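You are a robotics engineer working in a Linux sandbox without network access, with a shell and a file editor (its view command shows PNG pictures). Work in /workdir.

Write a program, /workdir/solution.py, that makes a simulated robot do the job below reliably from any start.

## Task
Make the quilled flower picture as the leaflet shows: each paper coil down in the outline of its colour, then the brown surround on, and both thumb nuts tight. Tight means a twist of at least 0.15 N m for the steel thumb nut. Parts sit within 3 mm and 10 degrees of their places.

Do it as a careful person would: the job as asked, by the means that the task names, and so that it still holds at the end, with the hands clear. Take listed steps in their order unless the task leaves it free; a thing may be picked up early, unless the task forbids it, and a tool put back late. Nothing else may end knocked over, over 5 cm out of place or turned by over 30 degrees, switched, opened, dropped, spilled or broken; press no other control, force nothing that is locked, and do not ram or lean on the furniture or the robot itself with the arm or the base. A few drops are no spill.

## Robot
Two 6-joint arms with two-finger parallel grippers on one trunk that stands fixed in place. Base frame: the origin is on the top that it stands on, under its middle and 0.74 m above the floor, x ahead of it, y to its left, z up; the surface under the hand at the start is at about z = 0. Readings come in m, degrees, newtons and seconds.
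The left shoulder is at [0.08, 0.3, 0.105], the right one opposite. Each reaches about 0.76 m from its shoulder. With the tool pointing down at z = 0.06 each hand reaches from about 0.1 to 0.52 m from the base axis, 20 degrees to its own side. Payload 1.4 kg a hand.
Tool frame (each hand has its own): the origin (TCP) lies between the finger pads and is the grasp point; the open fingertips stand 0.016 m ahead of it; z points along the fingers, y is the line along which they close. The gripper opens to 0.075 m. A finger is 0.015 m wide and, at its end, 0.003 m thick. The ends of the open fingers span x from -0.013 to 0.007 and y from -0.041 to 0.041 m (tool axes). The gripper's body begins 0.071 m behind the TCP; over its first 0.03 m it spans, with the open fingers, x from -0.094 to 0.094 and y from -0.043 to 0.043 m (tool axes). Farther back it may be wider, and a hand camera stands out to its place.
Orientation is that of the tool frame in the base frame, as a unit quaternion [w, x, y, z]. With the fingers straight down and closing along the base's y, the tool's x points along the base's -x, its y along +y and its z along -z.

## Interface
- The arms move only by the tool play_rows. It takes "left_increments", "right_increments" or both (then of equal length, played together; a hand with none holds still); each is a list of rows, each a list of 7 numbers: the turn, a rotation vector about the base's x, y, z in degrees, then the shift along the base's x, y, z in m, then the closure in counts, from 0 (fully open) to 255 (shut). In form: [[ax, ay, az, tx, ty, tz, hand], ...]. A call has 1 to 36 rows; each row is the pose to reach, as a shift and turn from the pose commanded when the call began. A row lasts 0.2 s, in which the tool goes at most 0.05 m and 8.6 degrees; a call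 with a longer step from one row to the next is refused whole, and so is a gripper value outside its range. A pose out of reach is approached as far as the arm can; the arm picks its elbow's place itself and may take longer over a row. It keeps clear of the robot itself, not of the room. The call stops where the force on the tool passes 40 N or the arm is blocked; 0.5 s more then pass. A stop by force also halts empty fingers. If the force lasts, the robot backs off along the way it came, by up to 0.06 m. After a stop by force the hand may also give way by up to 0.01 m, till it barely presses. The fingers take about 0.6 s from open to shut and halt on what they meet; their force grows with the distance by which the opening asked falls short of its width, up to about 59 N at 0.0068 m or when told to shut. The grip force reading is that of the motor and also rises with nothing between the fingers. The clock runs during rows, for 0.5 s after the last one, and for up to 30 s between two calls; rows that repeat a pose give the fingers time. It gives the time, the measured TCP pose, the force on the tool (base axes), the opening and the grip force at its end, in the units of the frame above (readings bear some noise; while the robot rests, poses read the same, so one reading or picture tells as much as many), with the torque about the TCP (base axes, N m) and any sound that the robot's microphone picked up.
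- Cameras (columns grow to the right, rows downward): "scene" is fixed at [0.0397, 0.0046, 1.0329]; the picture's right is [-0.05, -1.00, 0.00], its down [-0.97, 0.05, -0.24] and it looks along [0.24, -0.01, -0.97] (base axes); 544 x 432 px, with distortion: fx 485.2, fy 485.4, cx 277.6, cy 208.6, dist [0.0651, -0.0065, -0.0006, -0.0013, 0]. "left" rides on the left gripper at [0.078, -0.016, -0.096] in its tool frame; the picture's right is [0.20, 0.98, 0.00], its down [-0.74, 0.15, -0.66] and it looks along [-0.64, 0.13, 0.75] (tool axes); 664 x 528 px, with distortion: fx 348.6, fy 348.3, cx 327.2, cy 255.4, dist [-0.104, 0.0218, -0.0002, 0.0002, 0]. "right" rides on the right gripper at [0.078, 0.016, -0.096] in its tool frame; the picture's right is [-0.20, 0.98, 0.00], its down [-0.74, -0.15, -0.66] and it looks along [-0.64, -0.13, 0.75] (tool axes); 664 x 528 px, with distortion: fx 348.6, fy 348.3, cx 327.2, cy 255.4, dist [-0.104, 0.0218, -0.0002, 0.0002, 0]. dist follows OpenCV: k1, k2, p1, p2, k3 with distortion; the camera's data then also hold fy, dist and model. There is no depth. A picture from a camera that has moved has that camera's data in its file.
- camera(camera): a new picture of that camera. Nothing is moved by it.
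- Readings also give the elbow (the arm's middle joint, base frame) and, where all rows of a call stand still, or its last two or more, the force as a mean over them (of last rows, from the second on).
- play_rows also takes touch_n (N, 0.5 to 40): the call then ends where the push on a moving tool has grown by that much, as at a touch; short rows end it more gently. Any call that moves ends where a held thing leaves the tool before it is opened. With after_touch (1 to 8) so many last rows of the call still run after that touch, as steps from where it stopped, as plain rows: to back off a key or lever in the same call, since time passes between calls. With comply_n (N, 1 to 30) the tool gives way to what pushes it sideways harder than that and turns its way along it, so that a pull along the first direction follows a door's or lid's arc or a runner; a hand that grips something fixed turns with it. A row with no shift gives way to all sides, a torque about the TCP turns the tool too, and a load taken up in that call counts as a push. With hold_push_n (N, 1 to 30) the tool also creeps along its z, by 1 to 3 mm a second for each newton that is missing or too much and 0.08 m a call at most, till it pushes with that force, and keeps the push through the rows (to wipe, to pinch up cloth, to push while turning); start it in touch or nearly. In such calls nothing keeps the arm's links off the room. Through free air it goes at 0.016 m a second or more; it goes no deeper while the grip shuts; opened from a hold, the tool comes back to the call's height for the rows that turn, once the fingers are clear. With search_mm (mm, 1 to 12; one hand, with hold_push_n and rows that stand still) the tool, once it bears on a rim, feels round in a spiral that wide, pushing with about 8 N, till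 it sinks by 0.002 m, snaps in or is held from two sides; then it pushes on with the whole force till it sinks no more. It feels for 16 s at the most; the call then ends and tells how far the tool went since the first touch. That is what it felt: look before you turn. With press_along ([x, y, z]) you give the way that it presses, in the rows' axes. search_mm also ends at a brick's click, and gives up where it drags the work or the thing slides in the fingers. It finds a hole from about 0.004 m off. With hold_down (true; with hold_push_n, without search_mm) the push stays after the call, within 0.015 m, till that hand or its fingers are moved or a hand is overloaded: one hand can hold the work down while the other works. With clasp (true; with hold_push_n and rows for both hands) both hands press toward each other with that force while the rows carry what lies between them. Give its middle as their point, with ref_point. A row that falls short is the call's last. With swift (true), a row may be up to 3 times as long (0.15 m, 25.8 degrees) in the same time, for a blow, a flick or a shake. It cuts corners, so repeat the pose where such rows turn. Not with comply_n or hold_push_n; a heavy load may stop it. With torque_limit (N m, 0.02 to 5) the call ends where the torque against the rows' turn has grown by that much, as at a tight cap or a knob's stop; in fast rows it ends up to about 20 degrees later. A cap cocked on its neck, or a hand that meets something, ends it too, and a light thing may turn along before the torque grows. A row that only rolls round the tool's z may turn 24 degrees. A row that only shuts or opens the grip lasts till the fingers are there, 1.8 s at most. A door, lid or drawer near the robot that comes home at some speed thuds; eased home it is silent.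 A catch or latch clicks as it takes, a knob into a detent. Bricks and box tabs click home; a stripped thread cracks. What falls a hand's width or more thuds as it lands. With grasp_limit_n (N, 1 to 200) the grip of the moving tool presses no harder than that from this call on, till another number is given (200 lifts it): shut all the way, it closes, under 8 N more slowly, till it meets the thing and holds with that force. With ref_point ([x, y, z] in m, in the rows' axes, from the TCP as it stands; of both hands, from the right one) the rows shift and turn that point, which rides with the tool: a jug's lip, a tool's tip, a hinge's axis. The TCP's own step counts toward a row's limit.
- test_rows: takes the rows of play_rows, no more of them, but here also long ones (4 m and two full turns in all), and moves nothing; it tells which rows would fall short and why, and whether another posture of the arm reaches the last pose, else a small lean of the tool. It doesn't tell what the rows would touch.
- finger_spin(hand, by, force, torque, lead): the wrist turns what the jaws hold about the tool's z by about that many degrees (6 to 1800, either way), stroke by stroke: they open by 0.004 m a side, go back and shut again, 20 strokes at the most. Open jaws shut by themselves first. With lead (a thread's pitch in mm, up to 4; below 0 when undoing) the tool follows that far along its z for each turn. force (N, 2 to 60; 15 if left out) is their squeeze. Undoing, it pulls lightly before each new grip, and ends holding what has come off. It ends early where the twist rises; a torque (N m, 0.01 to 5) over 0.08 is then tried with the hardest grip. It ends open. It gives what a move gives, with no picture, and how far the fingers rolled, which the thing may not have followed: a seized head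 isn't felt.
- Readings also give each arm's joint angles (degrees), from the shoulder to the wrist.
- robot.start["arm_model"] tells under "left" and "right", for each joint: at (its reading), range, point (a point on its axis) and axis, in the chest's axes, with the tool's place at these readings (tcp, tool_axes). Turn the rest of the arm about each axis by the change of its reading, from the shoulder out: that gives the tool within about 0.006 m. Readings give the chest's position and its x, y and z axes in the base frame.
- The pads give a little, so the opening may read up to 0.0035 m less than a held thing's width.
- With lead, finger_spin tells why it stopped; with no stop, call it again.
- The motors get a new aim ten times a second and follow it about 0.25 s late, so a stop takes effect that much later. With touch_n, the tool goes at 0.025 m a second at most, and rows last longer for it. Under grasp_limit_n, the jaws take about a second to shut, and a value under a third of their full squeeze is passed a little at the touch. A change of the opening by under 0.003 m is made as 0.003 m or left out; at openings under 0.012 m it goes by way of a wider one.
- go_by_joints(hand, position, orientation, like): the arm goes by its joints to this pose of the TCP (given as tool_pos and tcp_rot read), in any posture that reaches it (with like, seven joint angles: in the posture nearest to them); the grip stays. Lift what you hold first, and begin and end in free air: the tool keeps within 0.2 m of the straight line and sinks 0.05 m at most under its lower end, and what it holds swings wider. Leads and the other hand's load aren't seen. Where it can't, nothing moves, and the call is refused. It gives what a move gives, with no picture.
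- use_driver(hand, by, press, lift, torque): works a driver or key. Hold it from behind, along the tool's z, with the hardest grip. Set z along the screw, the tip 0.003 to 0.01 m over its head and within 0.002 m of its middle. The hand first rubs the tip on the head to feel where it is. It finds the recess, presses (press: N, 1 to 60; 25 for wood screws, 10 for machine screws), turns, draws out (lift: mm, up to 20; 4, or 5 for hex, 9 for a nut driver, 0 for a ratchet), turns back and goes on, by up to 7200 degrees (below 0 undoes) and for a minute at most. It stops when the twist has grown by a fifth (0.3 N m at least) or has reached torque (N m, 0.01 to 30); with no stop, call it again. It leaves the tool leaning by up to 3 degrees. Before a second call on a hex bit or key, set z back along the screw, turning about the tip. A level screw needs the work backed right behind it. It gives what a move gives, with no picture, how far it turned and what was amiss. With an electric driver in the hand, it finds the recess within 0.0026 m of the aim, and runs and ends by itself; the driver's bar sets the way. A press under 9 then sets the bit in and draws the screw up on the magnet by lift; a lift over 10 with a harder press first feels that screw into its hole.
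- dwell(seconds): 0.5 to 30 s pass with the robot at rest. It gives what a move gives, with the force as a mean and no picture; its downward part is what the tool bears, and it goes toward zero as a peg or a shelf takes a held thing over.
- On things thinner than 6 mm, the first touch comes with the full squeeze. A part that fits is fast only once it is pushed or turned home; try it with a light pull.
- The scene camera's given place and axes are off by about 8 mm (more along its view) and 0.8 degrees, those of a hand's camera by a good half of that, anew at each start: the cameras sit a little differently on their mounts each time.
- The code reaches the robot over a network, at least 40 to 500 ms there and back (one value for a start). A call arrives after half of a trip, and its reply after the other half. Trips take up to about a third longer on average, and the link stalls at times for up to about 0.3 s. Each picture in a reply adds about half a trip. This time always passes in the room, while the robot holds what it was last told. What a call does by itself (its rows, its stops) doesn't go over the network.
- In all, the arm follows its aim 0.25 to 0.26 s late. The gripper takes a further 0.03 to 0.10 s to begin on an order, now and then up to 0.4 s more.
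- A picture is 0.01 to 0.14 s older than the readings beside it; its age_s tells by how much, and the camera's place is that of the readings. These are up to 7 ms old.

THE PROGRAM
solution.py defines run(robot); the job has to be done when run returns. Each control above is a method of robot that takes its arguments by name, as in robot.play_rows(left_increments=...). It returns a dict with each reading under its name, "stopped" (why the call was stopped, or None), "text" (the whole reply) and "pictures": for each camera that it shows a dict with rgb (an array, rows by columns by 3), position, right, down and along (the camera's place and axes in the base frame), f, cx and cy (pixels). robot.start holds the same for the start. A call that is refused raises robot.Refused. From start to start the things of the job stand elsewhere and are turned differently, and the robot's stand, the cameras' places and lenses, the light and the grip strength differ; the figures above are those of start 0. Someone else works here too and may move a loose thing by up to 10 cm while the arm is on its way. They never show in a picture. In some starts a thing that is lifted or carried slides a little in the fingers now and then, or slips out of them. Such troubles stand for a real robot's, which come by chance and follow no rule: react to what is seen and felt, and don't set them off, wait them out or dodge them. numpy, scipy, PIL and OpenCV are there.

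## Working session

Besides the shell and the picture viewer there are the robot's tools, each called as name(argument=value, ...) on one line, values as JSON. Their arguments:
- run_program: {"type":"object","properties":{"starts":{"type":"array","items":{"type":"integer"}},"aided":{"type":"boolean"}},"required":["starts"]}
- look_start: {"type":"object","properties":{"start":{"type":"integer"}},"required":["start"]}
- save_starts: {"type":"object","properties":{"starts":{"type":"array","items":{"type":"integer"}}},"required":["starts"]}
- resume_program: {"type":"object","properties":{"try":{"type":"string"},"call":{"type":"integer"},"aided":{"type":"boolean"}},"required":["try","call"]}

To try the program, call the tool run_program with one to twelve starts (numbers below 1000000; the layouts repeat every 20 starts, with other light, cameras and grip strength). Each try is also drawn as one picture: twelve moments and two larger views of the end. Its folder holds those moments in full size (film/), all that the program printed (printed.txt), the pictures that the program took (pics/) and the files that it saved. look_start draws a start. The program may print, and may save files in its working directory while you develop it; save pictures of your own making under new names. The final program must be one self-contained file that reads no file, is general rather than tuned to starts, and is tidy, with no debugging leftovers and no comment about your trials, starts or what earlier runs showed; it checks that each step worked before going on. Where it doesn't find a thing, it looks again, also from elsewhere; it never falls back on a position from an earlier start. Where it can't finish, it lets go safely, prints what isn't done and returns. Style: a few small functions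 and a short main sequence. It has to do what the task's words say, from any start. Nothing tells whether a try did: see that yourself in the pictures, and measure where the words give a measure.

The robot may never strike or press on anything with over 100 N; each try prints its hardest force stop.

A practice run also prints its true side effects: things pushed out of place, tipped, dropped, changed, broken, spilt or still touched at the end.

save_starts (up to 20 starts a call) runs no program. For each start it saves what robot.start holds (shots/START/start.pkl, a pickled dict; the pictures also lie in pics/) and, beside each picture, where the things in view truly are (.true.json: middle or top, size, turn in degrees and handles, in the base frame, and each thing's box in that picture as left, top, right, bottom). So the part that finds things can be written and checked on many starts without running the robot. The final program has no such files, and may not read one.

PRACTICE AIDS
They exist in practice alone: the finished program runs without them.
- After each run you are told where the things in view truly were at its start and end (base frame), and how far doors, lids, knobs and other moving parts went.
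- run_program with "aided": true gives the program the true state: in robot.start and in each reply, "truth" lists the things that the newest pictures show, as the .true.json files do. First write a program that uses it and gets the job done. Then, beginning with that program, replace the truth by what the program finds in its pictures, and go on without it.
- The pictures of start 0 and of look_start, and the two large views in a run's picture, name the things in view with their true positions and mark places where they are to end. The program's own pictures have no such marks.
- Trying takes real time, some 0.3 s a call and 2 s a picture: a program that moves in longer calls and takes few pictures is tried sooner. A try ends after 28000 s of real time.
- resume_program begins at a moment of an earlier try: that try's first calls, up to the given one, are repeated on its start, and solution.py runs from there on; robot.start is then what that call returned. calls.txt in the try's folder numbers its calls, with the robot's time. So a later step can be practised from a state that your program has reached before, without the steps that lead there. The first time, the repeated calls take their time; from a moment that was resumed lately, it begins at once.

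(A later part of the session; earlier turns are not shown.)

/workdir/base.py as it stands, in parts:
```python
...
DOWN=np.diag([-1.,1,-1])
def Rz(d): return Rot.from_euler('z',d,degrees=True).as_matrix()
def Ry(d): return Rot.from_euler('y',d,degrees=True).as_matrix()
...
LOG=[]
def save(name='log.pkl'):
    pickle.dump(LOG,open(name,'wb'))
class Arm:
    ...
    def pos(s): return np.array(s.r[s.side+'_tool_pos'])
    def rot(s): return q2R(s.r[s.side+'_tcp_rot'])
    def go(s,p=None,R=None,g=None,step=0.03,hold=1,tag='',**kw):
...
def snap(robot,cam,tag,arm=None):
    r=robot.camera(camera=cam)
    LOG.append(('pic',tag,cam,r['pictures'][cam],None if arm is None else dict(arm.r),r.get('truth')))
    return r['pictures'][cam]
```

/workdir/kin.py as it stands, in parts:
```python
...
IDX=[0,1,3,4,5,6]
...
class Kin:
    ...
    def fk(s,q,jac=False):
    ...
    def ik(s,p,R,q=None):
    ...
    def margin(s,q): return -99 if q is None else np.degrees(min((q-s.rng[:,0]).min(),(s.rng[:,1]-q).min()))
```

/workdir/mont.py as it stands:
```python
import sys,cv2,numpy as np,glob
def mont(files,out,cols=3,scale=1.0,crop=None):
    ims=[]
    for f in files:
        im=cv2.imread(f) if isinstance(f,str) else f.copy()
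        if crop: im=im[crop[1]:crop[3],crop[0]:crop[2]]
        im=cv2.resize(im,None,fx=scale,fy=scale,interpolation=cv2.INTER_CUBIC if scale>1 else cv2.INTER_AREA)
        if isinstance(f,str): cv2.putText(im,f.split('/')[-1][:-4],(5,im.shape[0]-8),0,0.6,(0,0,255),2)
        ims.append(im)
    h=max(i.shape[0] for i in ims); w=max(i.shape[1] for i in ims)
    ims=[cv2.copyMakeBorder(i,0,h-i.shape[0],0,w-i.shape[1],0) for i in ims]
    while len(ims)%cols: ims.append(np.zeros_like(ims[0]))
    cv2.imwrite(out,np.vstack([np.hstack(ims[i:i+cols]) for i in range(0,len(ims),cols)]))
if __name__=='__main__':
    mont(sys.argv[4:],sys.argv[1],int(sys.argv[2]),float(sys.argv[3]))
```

View /workdir/v/a.png

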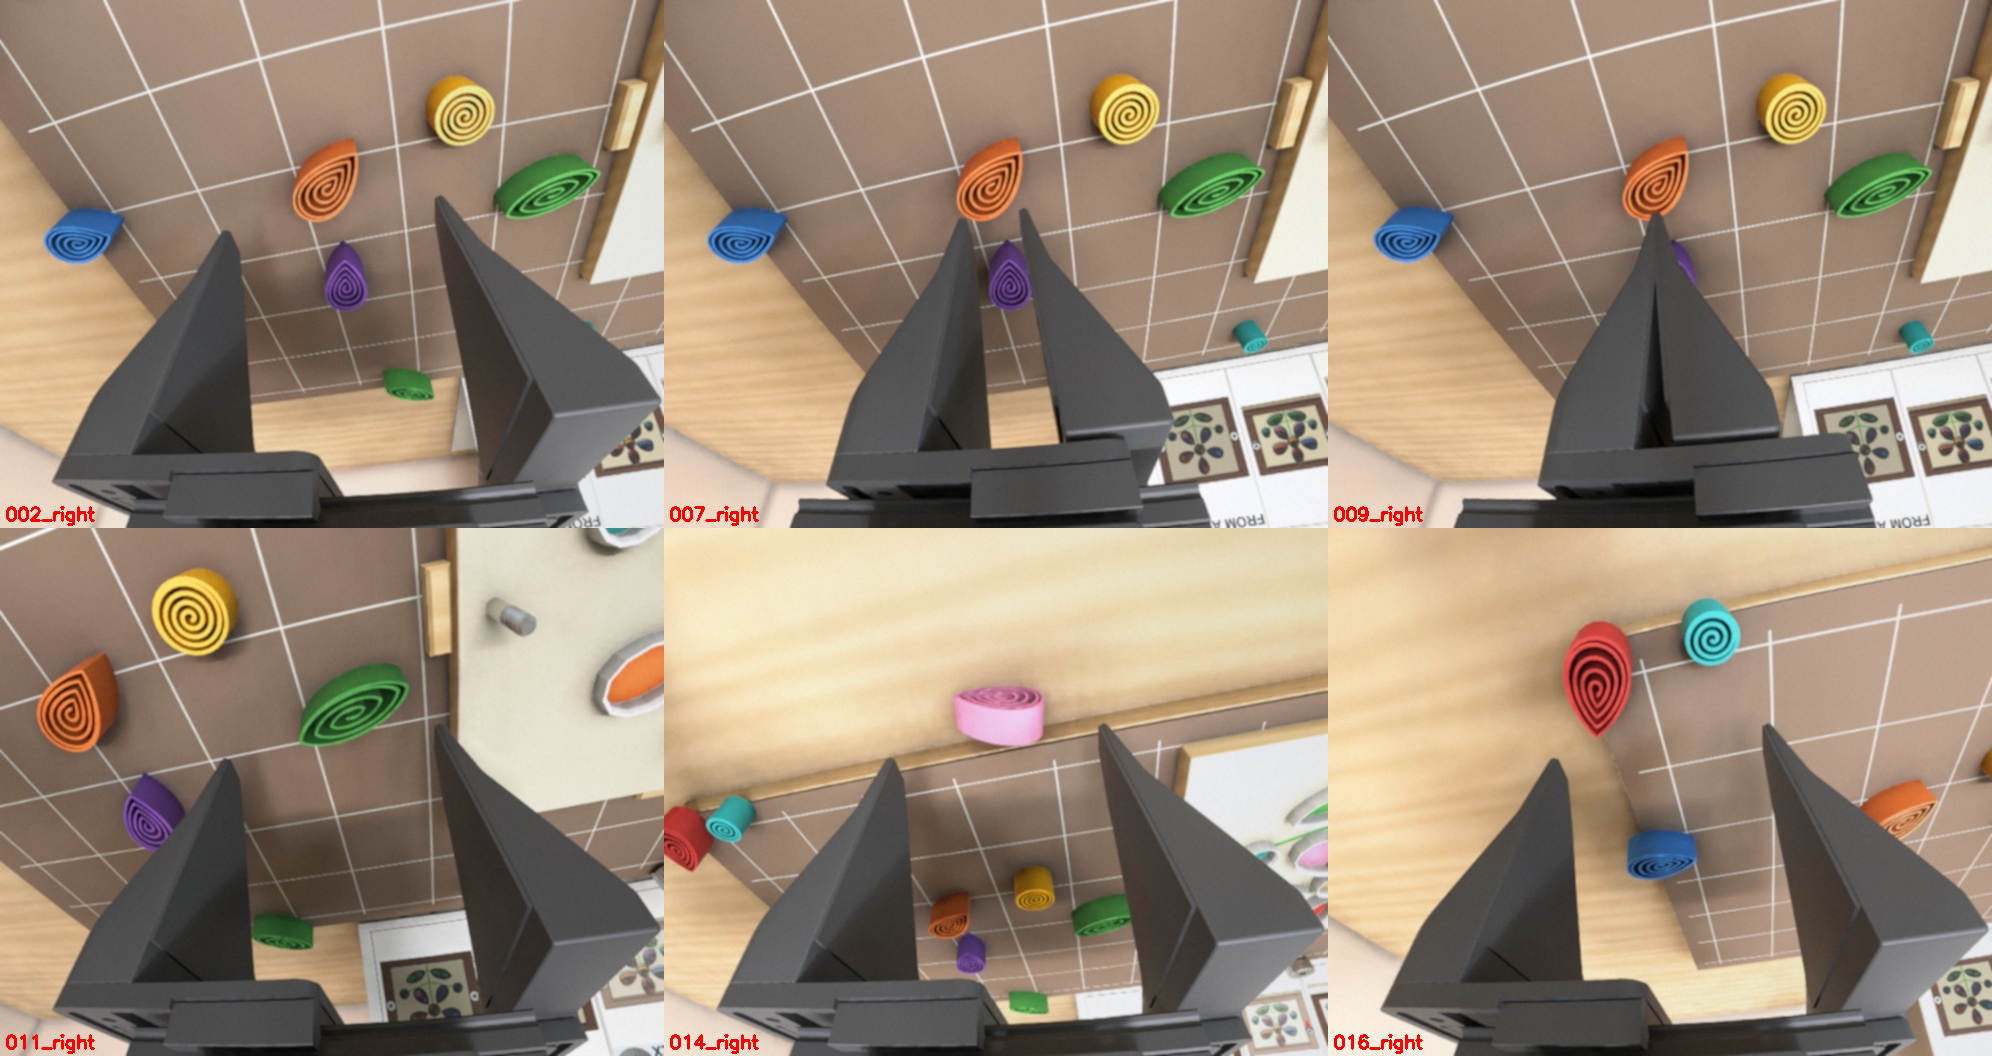

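View /workdir/v/b.png

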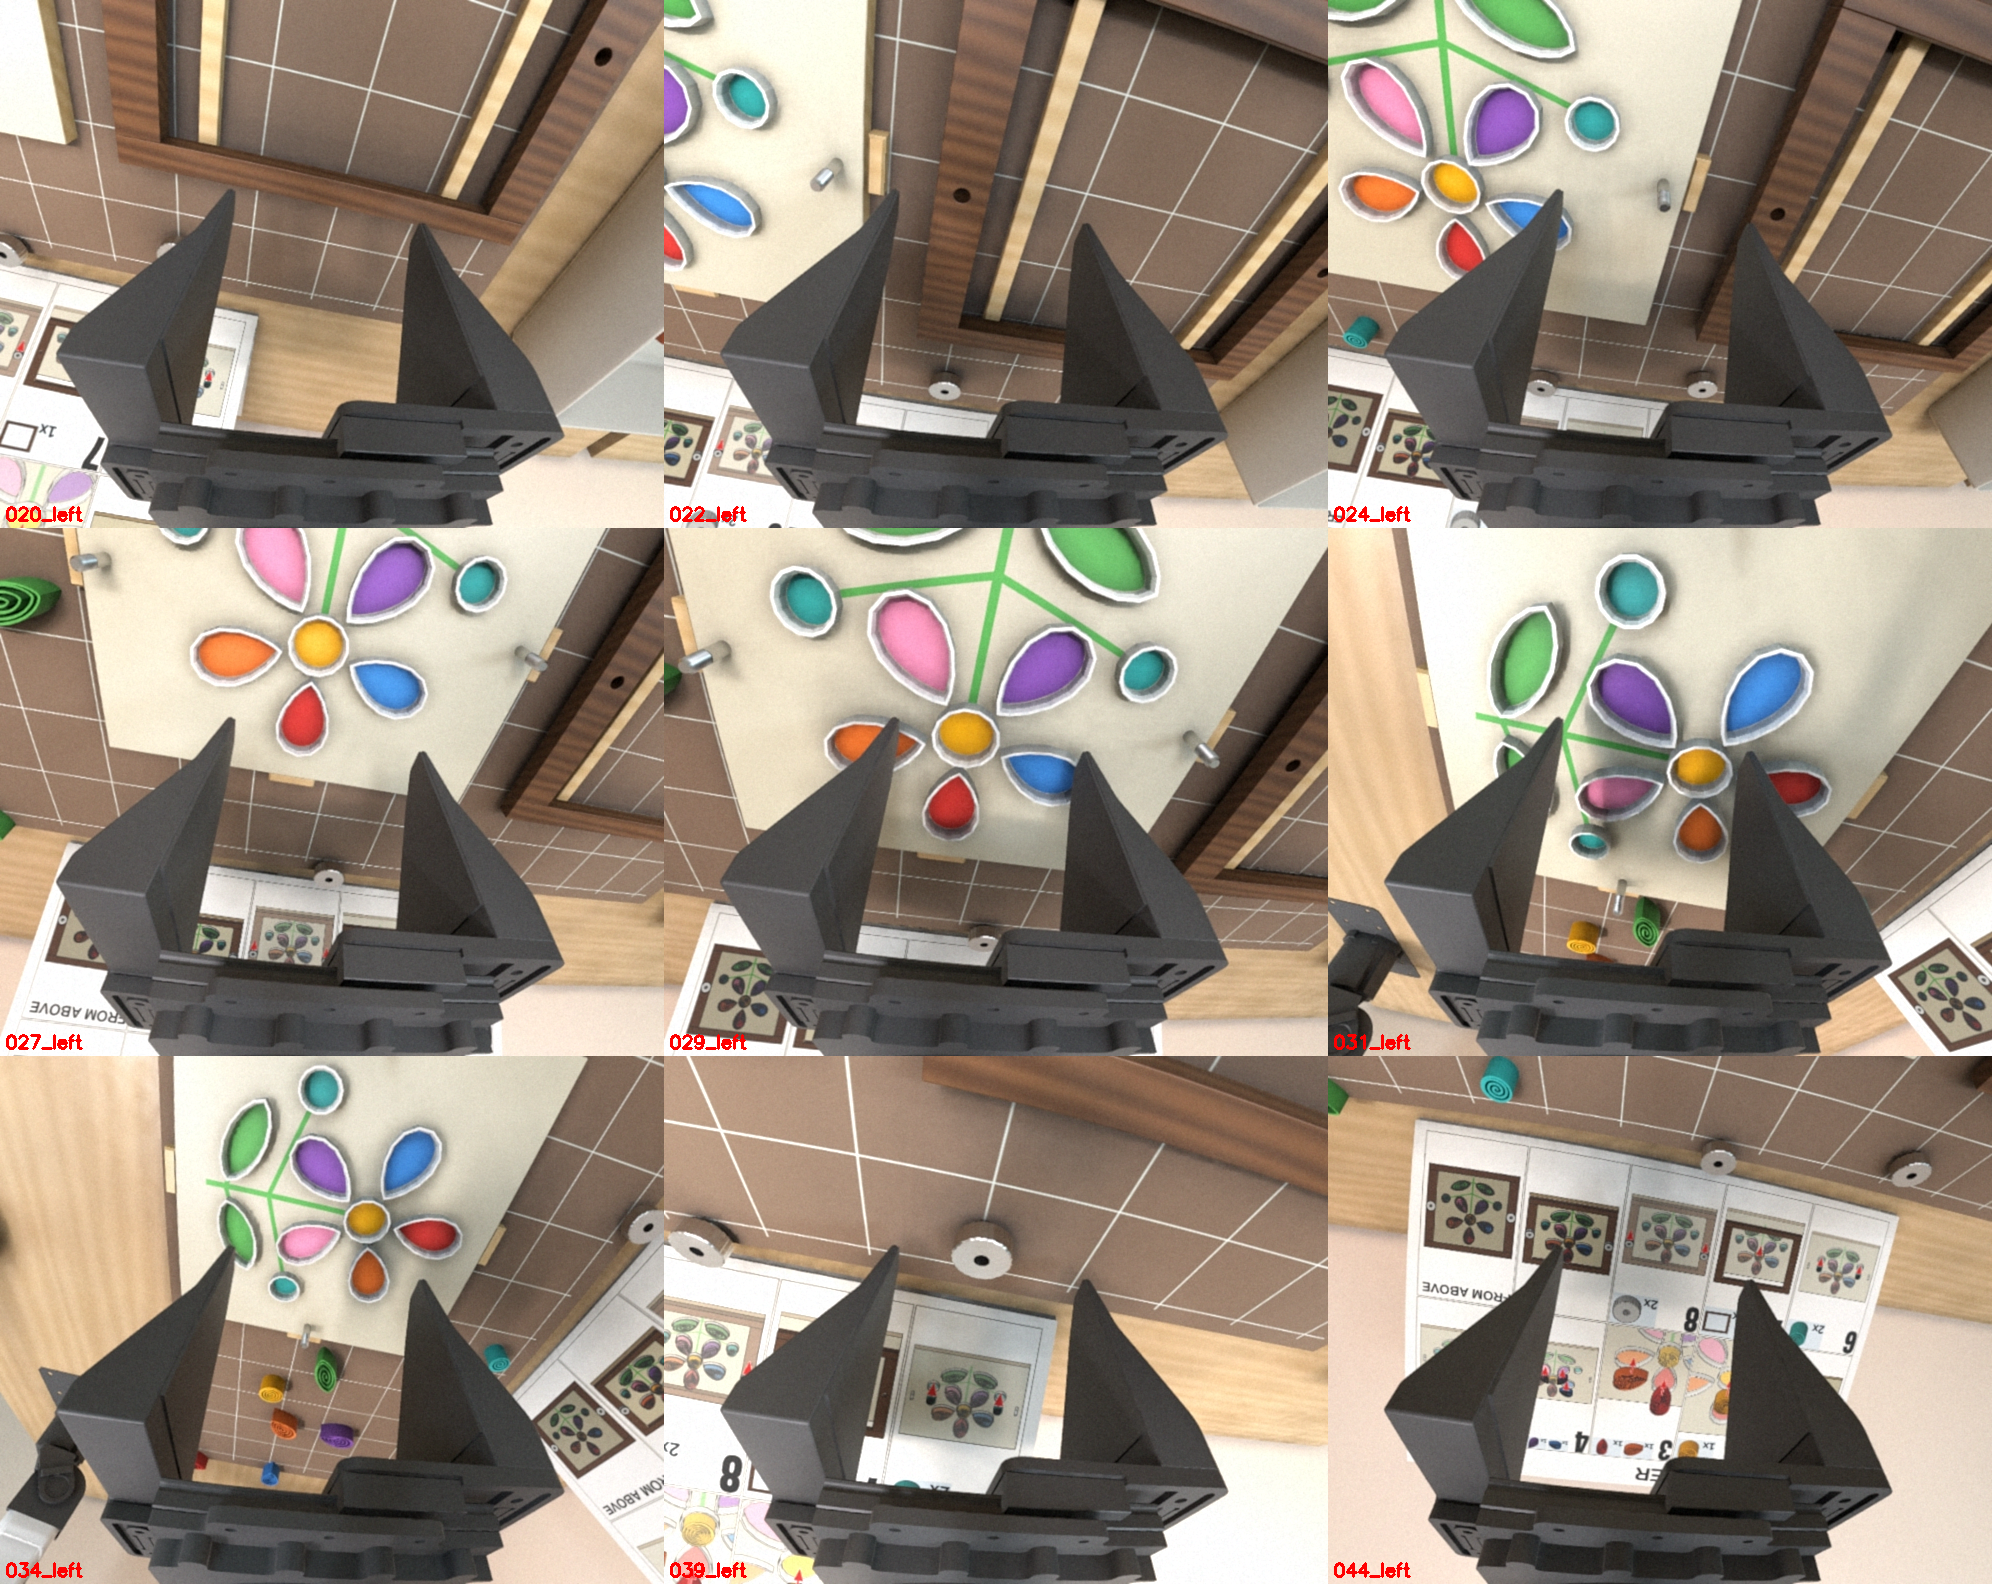

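```bash
cd /workdir; python3 -c "
import cv2,numpy as np,pickle
from mont import mont
P='runs/004_start0/pics/'
def c(f,x0,y0,w,h,s): return cv2.resize(cv2.imread(P+f+'.png')[y0:y0+h,x0:x0+w],None,fx=s,fy=s,interpolation=cv2.INTER_CUBIC)
mont([c('029_left',180,50,260,200,3),c('011_right',460,0,204,200,3),c('039_left',260,130,130,100,6),c('031_left',150,10,260,200,3)],'v/a.png',2)
st=pickle.load(open('shots/12/start.pkl','rb'))
im=st['pictures']['scene']['rgb'][:,:,::-1]
H=cv2.getPerspectiveTransform(np.float32([[138,22],[367,-4],[366,142],[167,176]]),np.float32([[0,0],[1400,0],[1400,900],[0,900]]))
cv2.imwrite('v/b.png',cv2.warpPerspective(im,H,(1400,900),flags=cv2.INTER_CUBIC))
"
```

```text
(no output)
```

View /workdir/v/a.png

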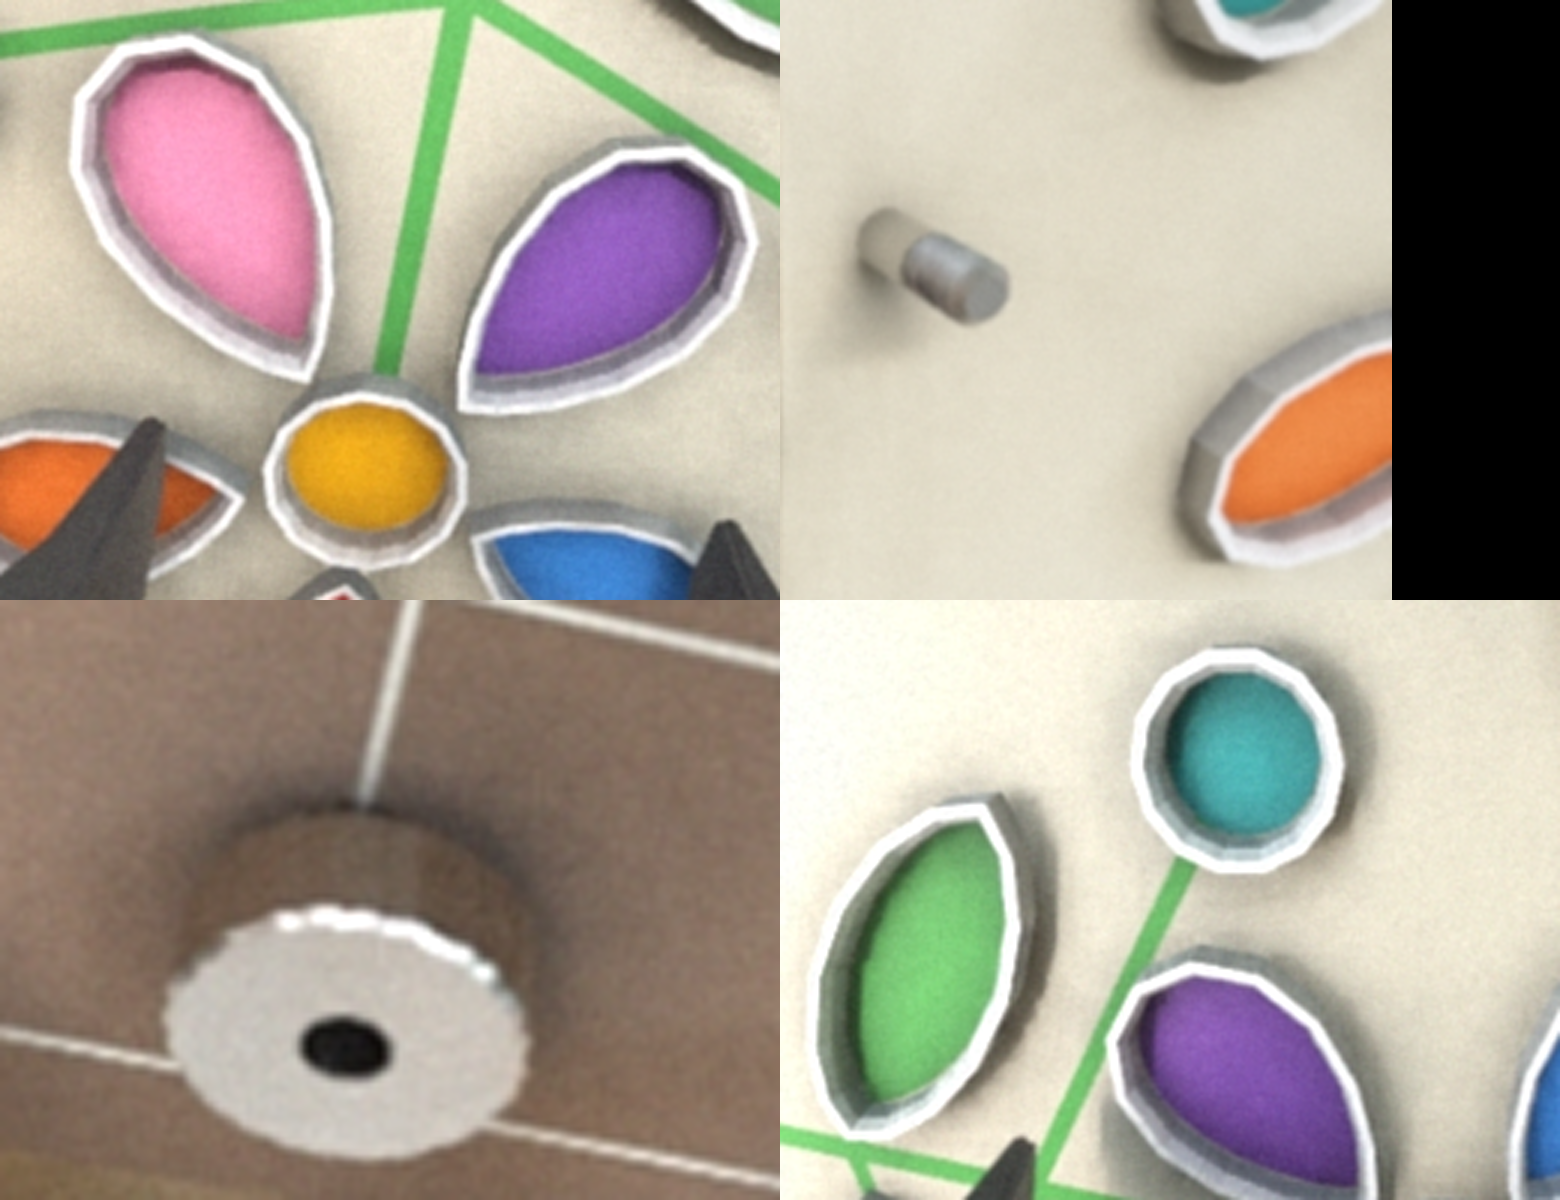

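View /workdir/v/b.png

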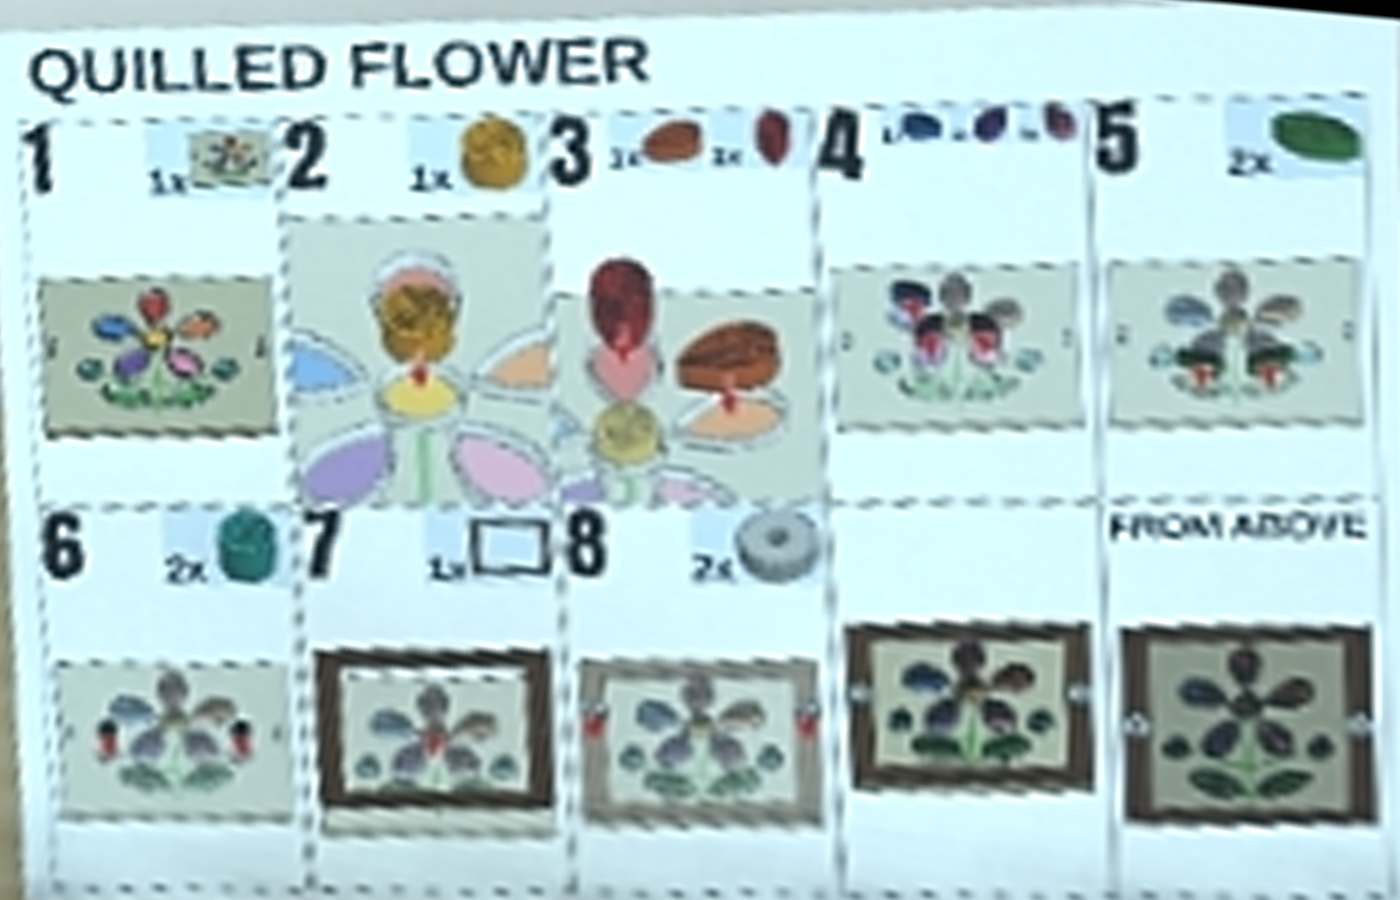

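```bash
cd /workdir; cat > vis.py <<'EOF'
import numpy as np, cv2, pickle
from scipy.spatial.transform import Rotation as Rot
from scipy.optimize import least_squares
class Cam:
    def __init__(s,pic):
        s.rgb=pic['rgb']; s.p=np.array(pic['position'],float)
        s.R=Rot.from_matrix(np.array([pic['right'],pic['down'],pic['along']]).T).as_matrix()
        s.K=np.array([[pic['f'],0,pic['cx']],[0,pic.get('fy',pic['f']),pic['cy']],[0,0,1.]]); s.d=np.array(pic.get('dist',np.zeros(5)),float)
        s.p0=s.p.copy(); s.R0=s.R.copy()
    def proj(s,P,p=None,R=None):
        c=(np.asarray(P,float)-(s.p if p is None else p))@(s.R if R is None else R)
        z=np.maximum(c[...,2],1e-3); x=c[...,0]/z; y=c[...,1]/z
        r2=np.minimum(x*x+y*y,3); k1,k2,p1,p2,k3=s.d; g=1+k1*r2+k2*r2*r2+k3*r2**3
        return np.stack([(x*g+2*p1*x*y+p2*(r2+2*x*x))*s.K[0,0]+s.K[0,2],(y*g+p1*(r2+2*y*y)+2*p2*x*y)*s.K[1,1]+s.K[1,2]],-1)
    def rays(s,uv):
        n=cv2.undistortPointsIter(np.asarray(uv,float).reshape(-1,1,2),s.K,s.d,None,None,(3,30,1e-9)).reshape(-1,2)
        return np.c_[n,np.ones(len(n))]@s.R.T
    def plane(s,uv,z):
        d=s.rays(uv); return s.p+d*((z-s.p[2])/d[:,2])[:,None]
    def rect(s,x0,x1,y0,y1,z,res):
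        xs=np.arange(x1,x0,-res); ys=np.arange(y1,y0,-res)
        P=np.stack(np.broadcast_arrays(xs[:,None],ys[None,:],z),-1)
        uv=s.proj(P).astype(np.float32)
        return cv2.remap(s.rgb,uv[...,0],uv[...,1],cv2.INTER_CUBIC)
def pics(run):
    L=pickle.load(open(run+'/log.pkl','rb'))
    return [e for e in L if e[0]=='pic']
EOF
cat > t2.py <<'EOF'
from vis import *; from mont import mont
E=pics('runs/004_start0')
out=[]
for e in E:
    if e[1] in('orange','panel4','stud','scene'):
        c=Cam(e[3]); im=c.rect(0.15,0.58,-0.35,0.5,0.016,0.0006)[:,:,::-1].copy()
        for x in np.arange(0.2,0.58,0.05): cv2.line(im,(0,int((0.58-x)/.0006)),(3000,int((0.58-x)/.0006)),(255,0,0),1); cv2.putText(im,'%.2f'%x,(0,int((0.58-x)/.0006)),0,0.5,(0,0,255))
        for y in np.arange(-0.3,0.5,0.05): cv2.line(im,(int((0.5-y)/.0006),0),(int((0.5-y)/.0006),3000),(255,0,0),1); cv2.putText(im,'%.2f'%y,(int((0.5-y)/.0006),12),0,0.5,(0,0,255))
        out.append(im)
mont([out[0],out[3]],'v/a.png',1)
EOF
python3 t2.py
```

```text
(no output)
```

View /workdir/v/a.png

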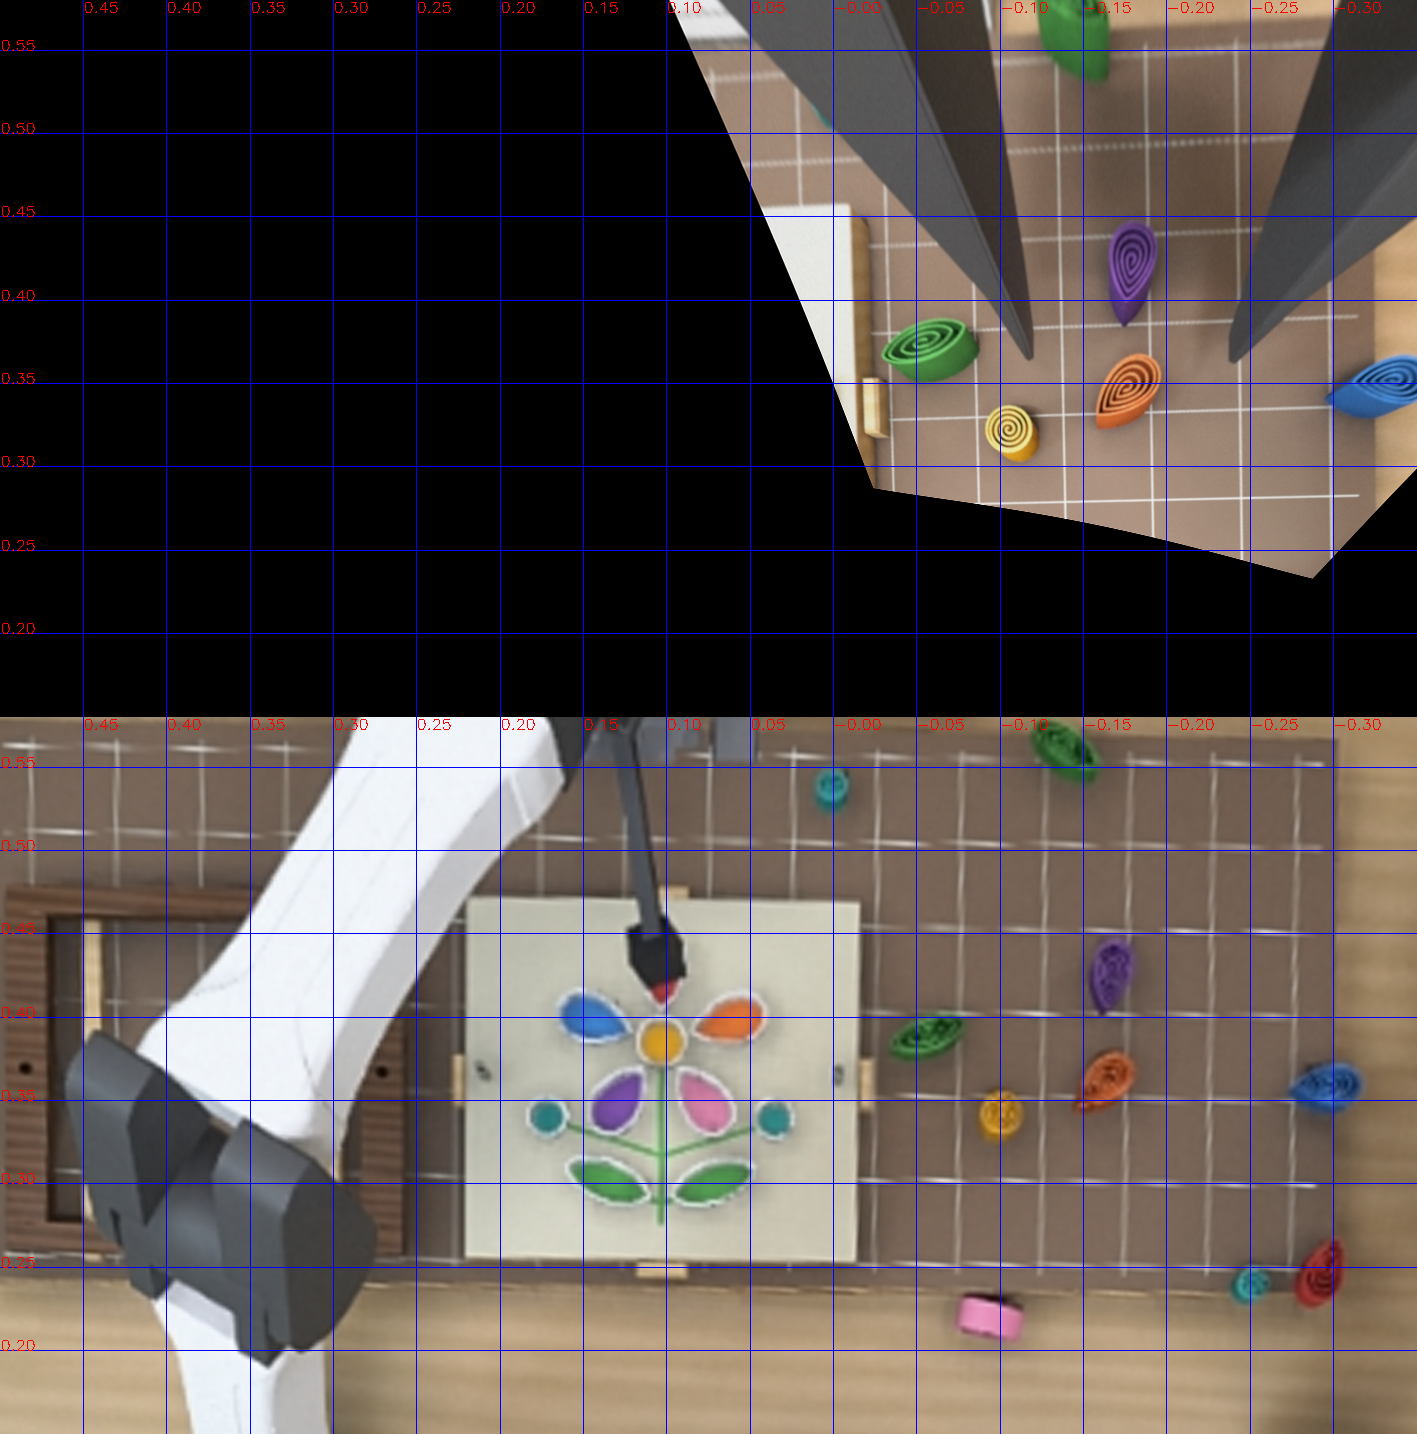

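```bash
cd /workdir; cat >> base.py <<'EOF'
from kin import Kin, IDX
def joints(A): return np.radians(np.array(A.r[A.side+'_joint angles'])[IDX])
def travel(A,p,R,g=None,tag='',hold=1):
    if not hasattr(A,'k'): A.k=Kin(A.robot.start,A.side)
    k=A.k; g=A.g if g is None else g
    q0=k.ik(A.p,A.R,joints(A)); q1=k.ik(np.array(p,float),R,k.at)
    if k.margin(q1)<1.5: print('unreachable',tag); return False
    zmin=min(A.p[2],p[2])
    n=1
    while True:
        W=[k.fk(q0+(q1-q0)*i/n) for i in range(n+1)]
        W=[(np.r_[w[0][:2],max(w[0][2],zmin-0.003)],w[1]) for w in W]
        if all(np.linalg.norm(a[0]-b[0])<0.04 and Rot.from_matrix(a[1]@b[1].T).magnitude()<np.radians(8) for a,b in zip(W,W[1:])): break
        n+=1
    W=W[1:]+[W[-1]]*hold
    while W:
        part,W=W[:20],W[20:]
        rows=[[*map(float,Rot.from_matrix(w[1]@A.R.T).as_rotvec(degrees=True)),*map(float,w[0]-A.p),g] for w in part]
        A.r=A.robot.play_rows(**{A.side+'_increments':rows}); A.p,A.R=part[-1]; A.g=g
        if 'out of reach' in A.r['text'] or A.r['stopped']:
            print(A.r['text']); A.p=A.pos(); A.R=A.rot(); return False
    LOG.append((tag,A.p,A.R,g,dict(A.r)))
    return True
EOF
cat > solution.py <<'EOF'
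import sys; sys.path.insert(0,'/workdir')
from base import *
def run(robot):
    t0=time.time()
    R=Arm(robot,'right'); L=Arm(robot,'left')
    c=np.array([t for t in robot.start['truth'] if t['name']=='picture panel'][0]['centre'])
    LOG.append(('start',robot.start))
    rng=np.random.default_rng(int(abs(c[1])*1000))
    for A,sg in((L,1),(R,-1)):
        A.k=Kin(robot.start,A.side)
        n=0
        while n<22:
            p=np.array([c[0]+rng.uniform(-0.08,0.10),c[1]+sg*rng.uniform(-0.08,0.14 if sg>0 else 0.35),rng.uniform(0.075,0.13)])
            az=np.degrees(np.arctan2(p[1]-sg*0.3,p[0]-0.06))
            Rm=Rz(az)@Ry(-rng.choice([0,0,0,20]))@Rz(rng.uniform(-100,100))@DOWN
            if A.k.margin(A.k.ik(p,Rm))<4: continue
            if travel(A,p,Rm,g=int(rng.choice([0,0,100,180,255])),tag='r',hold=2): snap(robot,A.side,'r',A); n+=1
            if n%4==0:
                for d in ([0,0,-0.012],[0.002,0,0],[0,0.002,0],[-0.002,-0.002,0]):
                    A.go(A.p+d,tag='s'); snap(robot,A.side,'s',A)
        travel(A,[0.2,sg*0.52,0.12],Rz(sg*58)@DOWN,g=0)
    snap(robot,'scene','scene')
    save(); print('wall',time.time()-t0)
EOF
```

```text
(no output)
```

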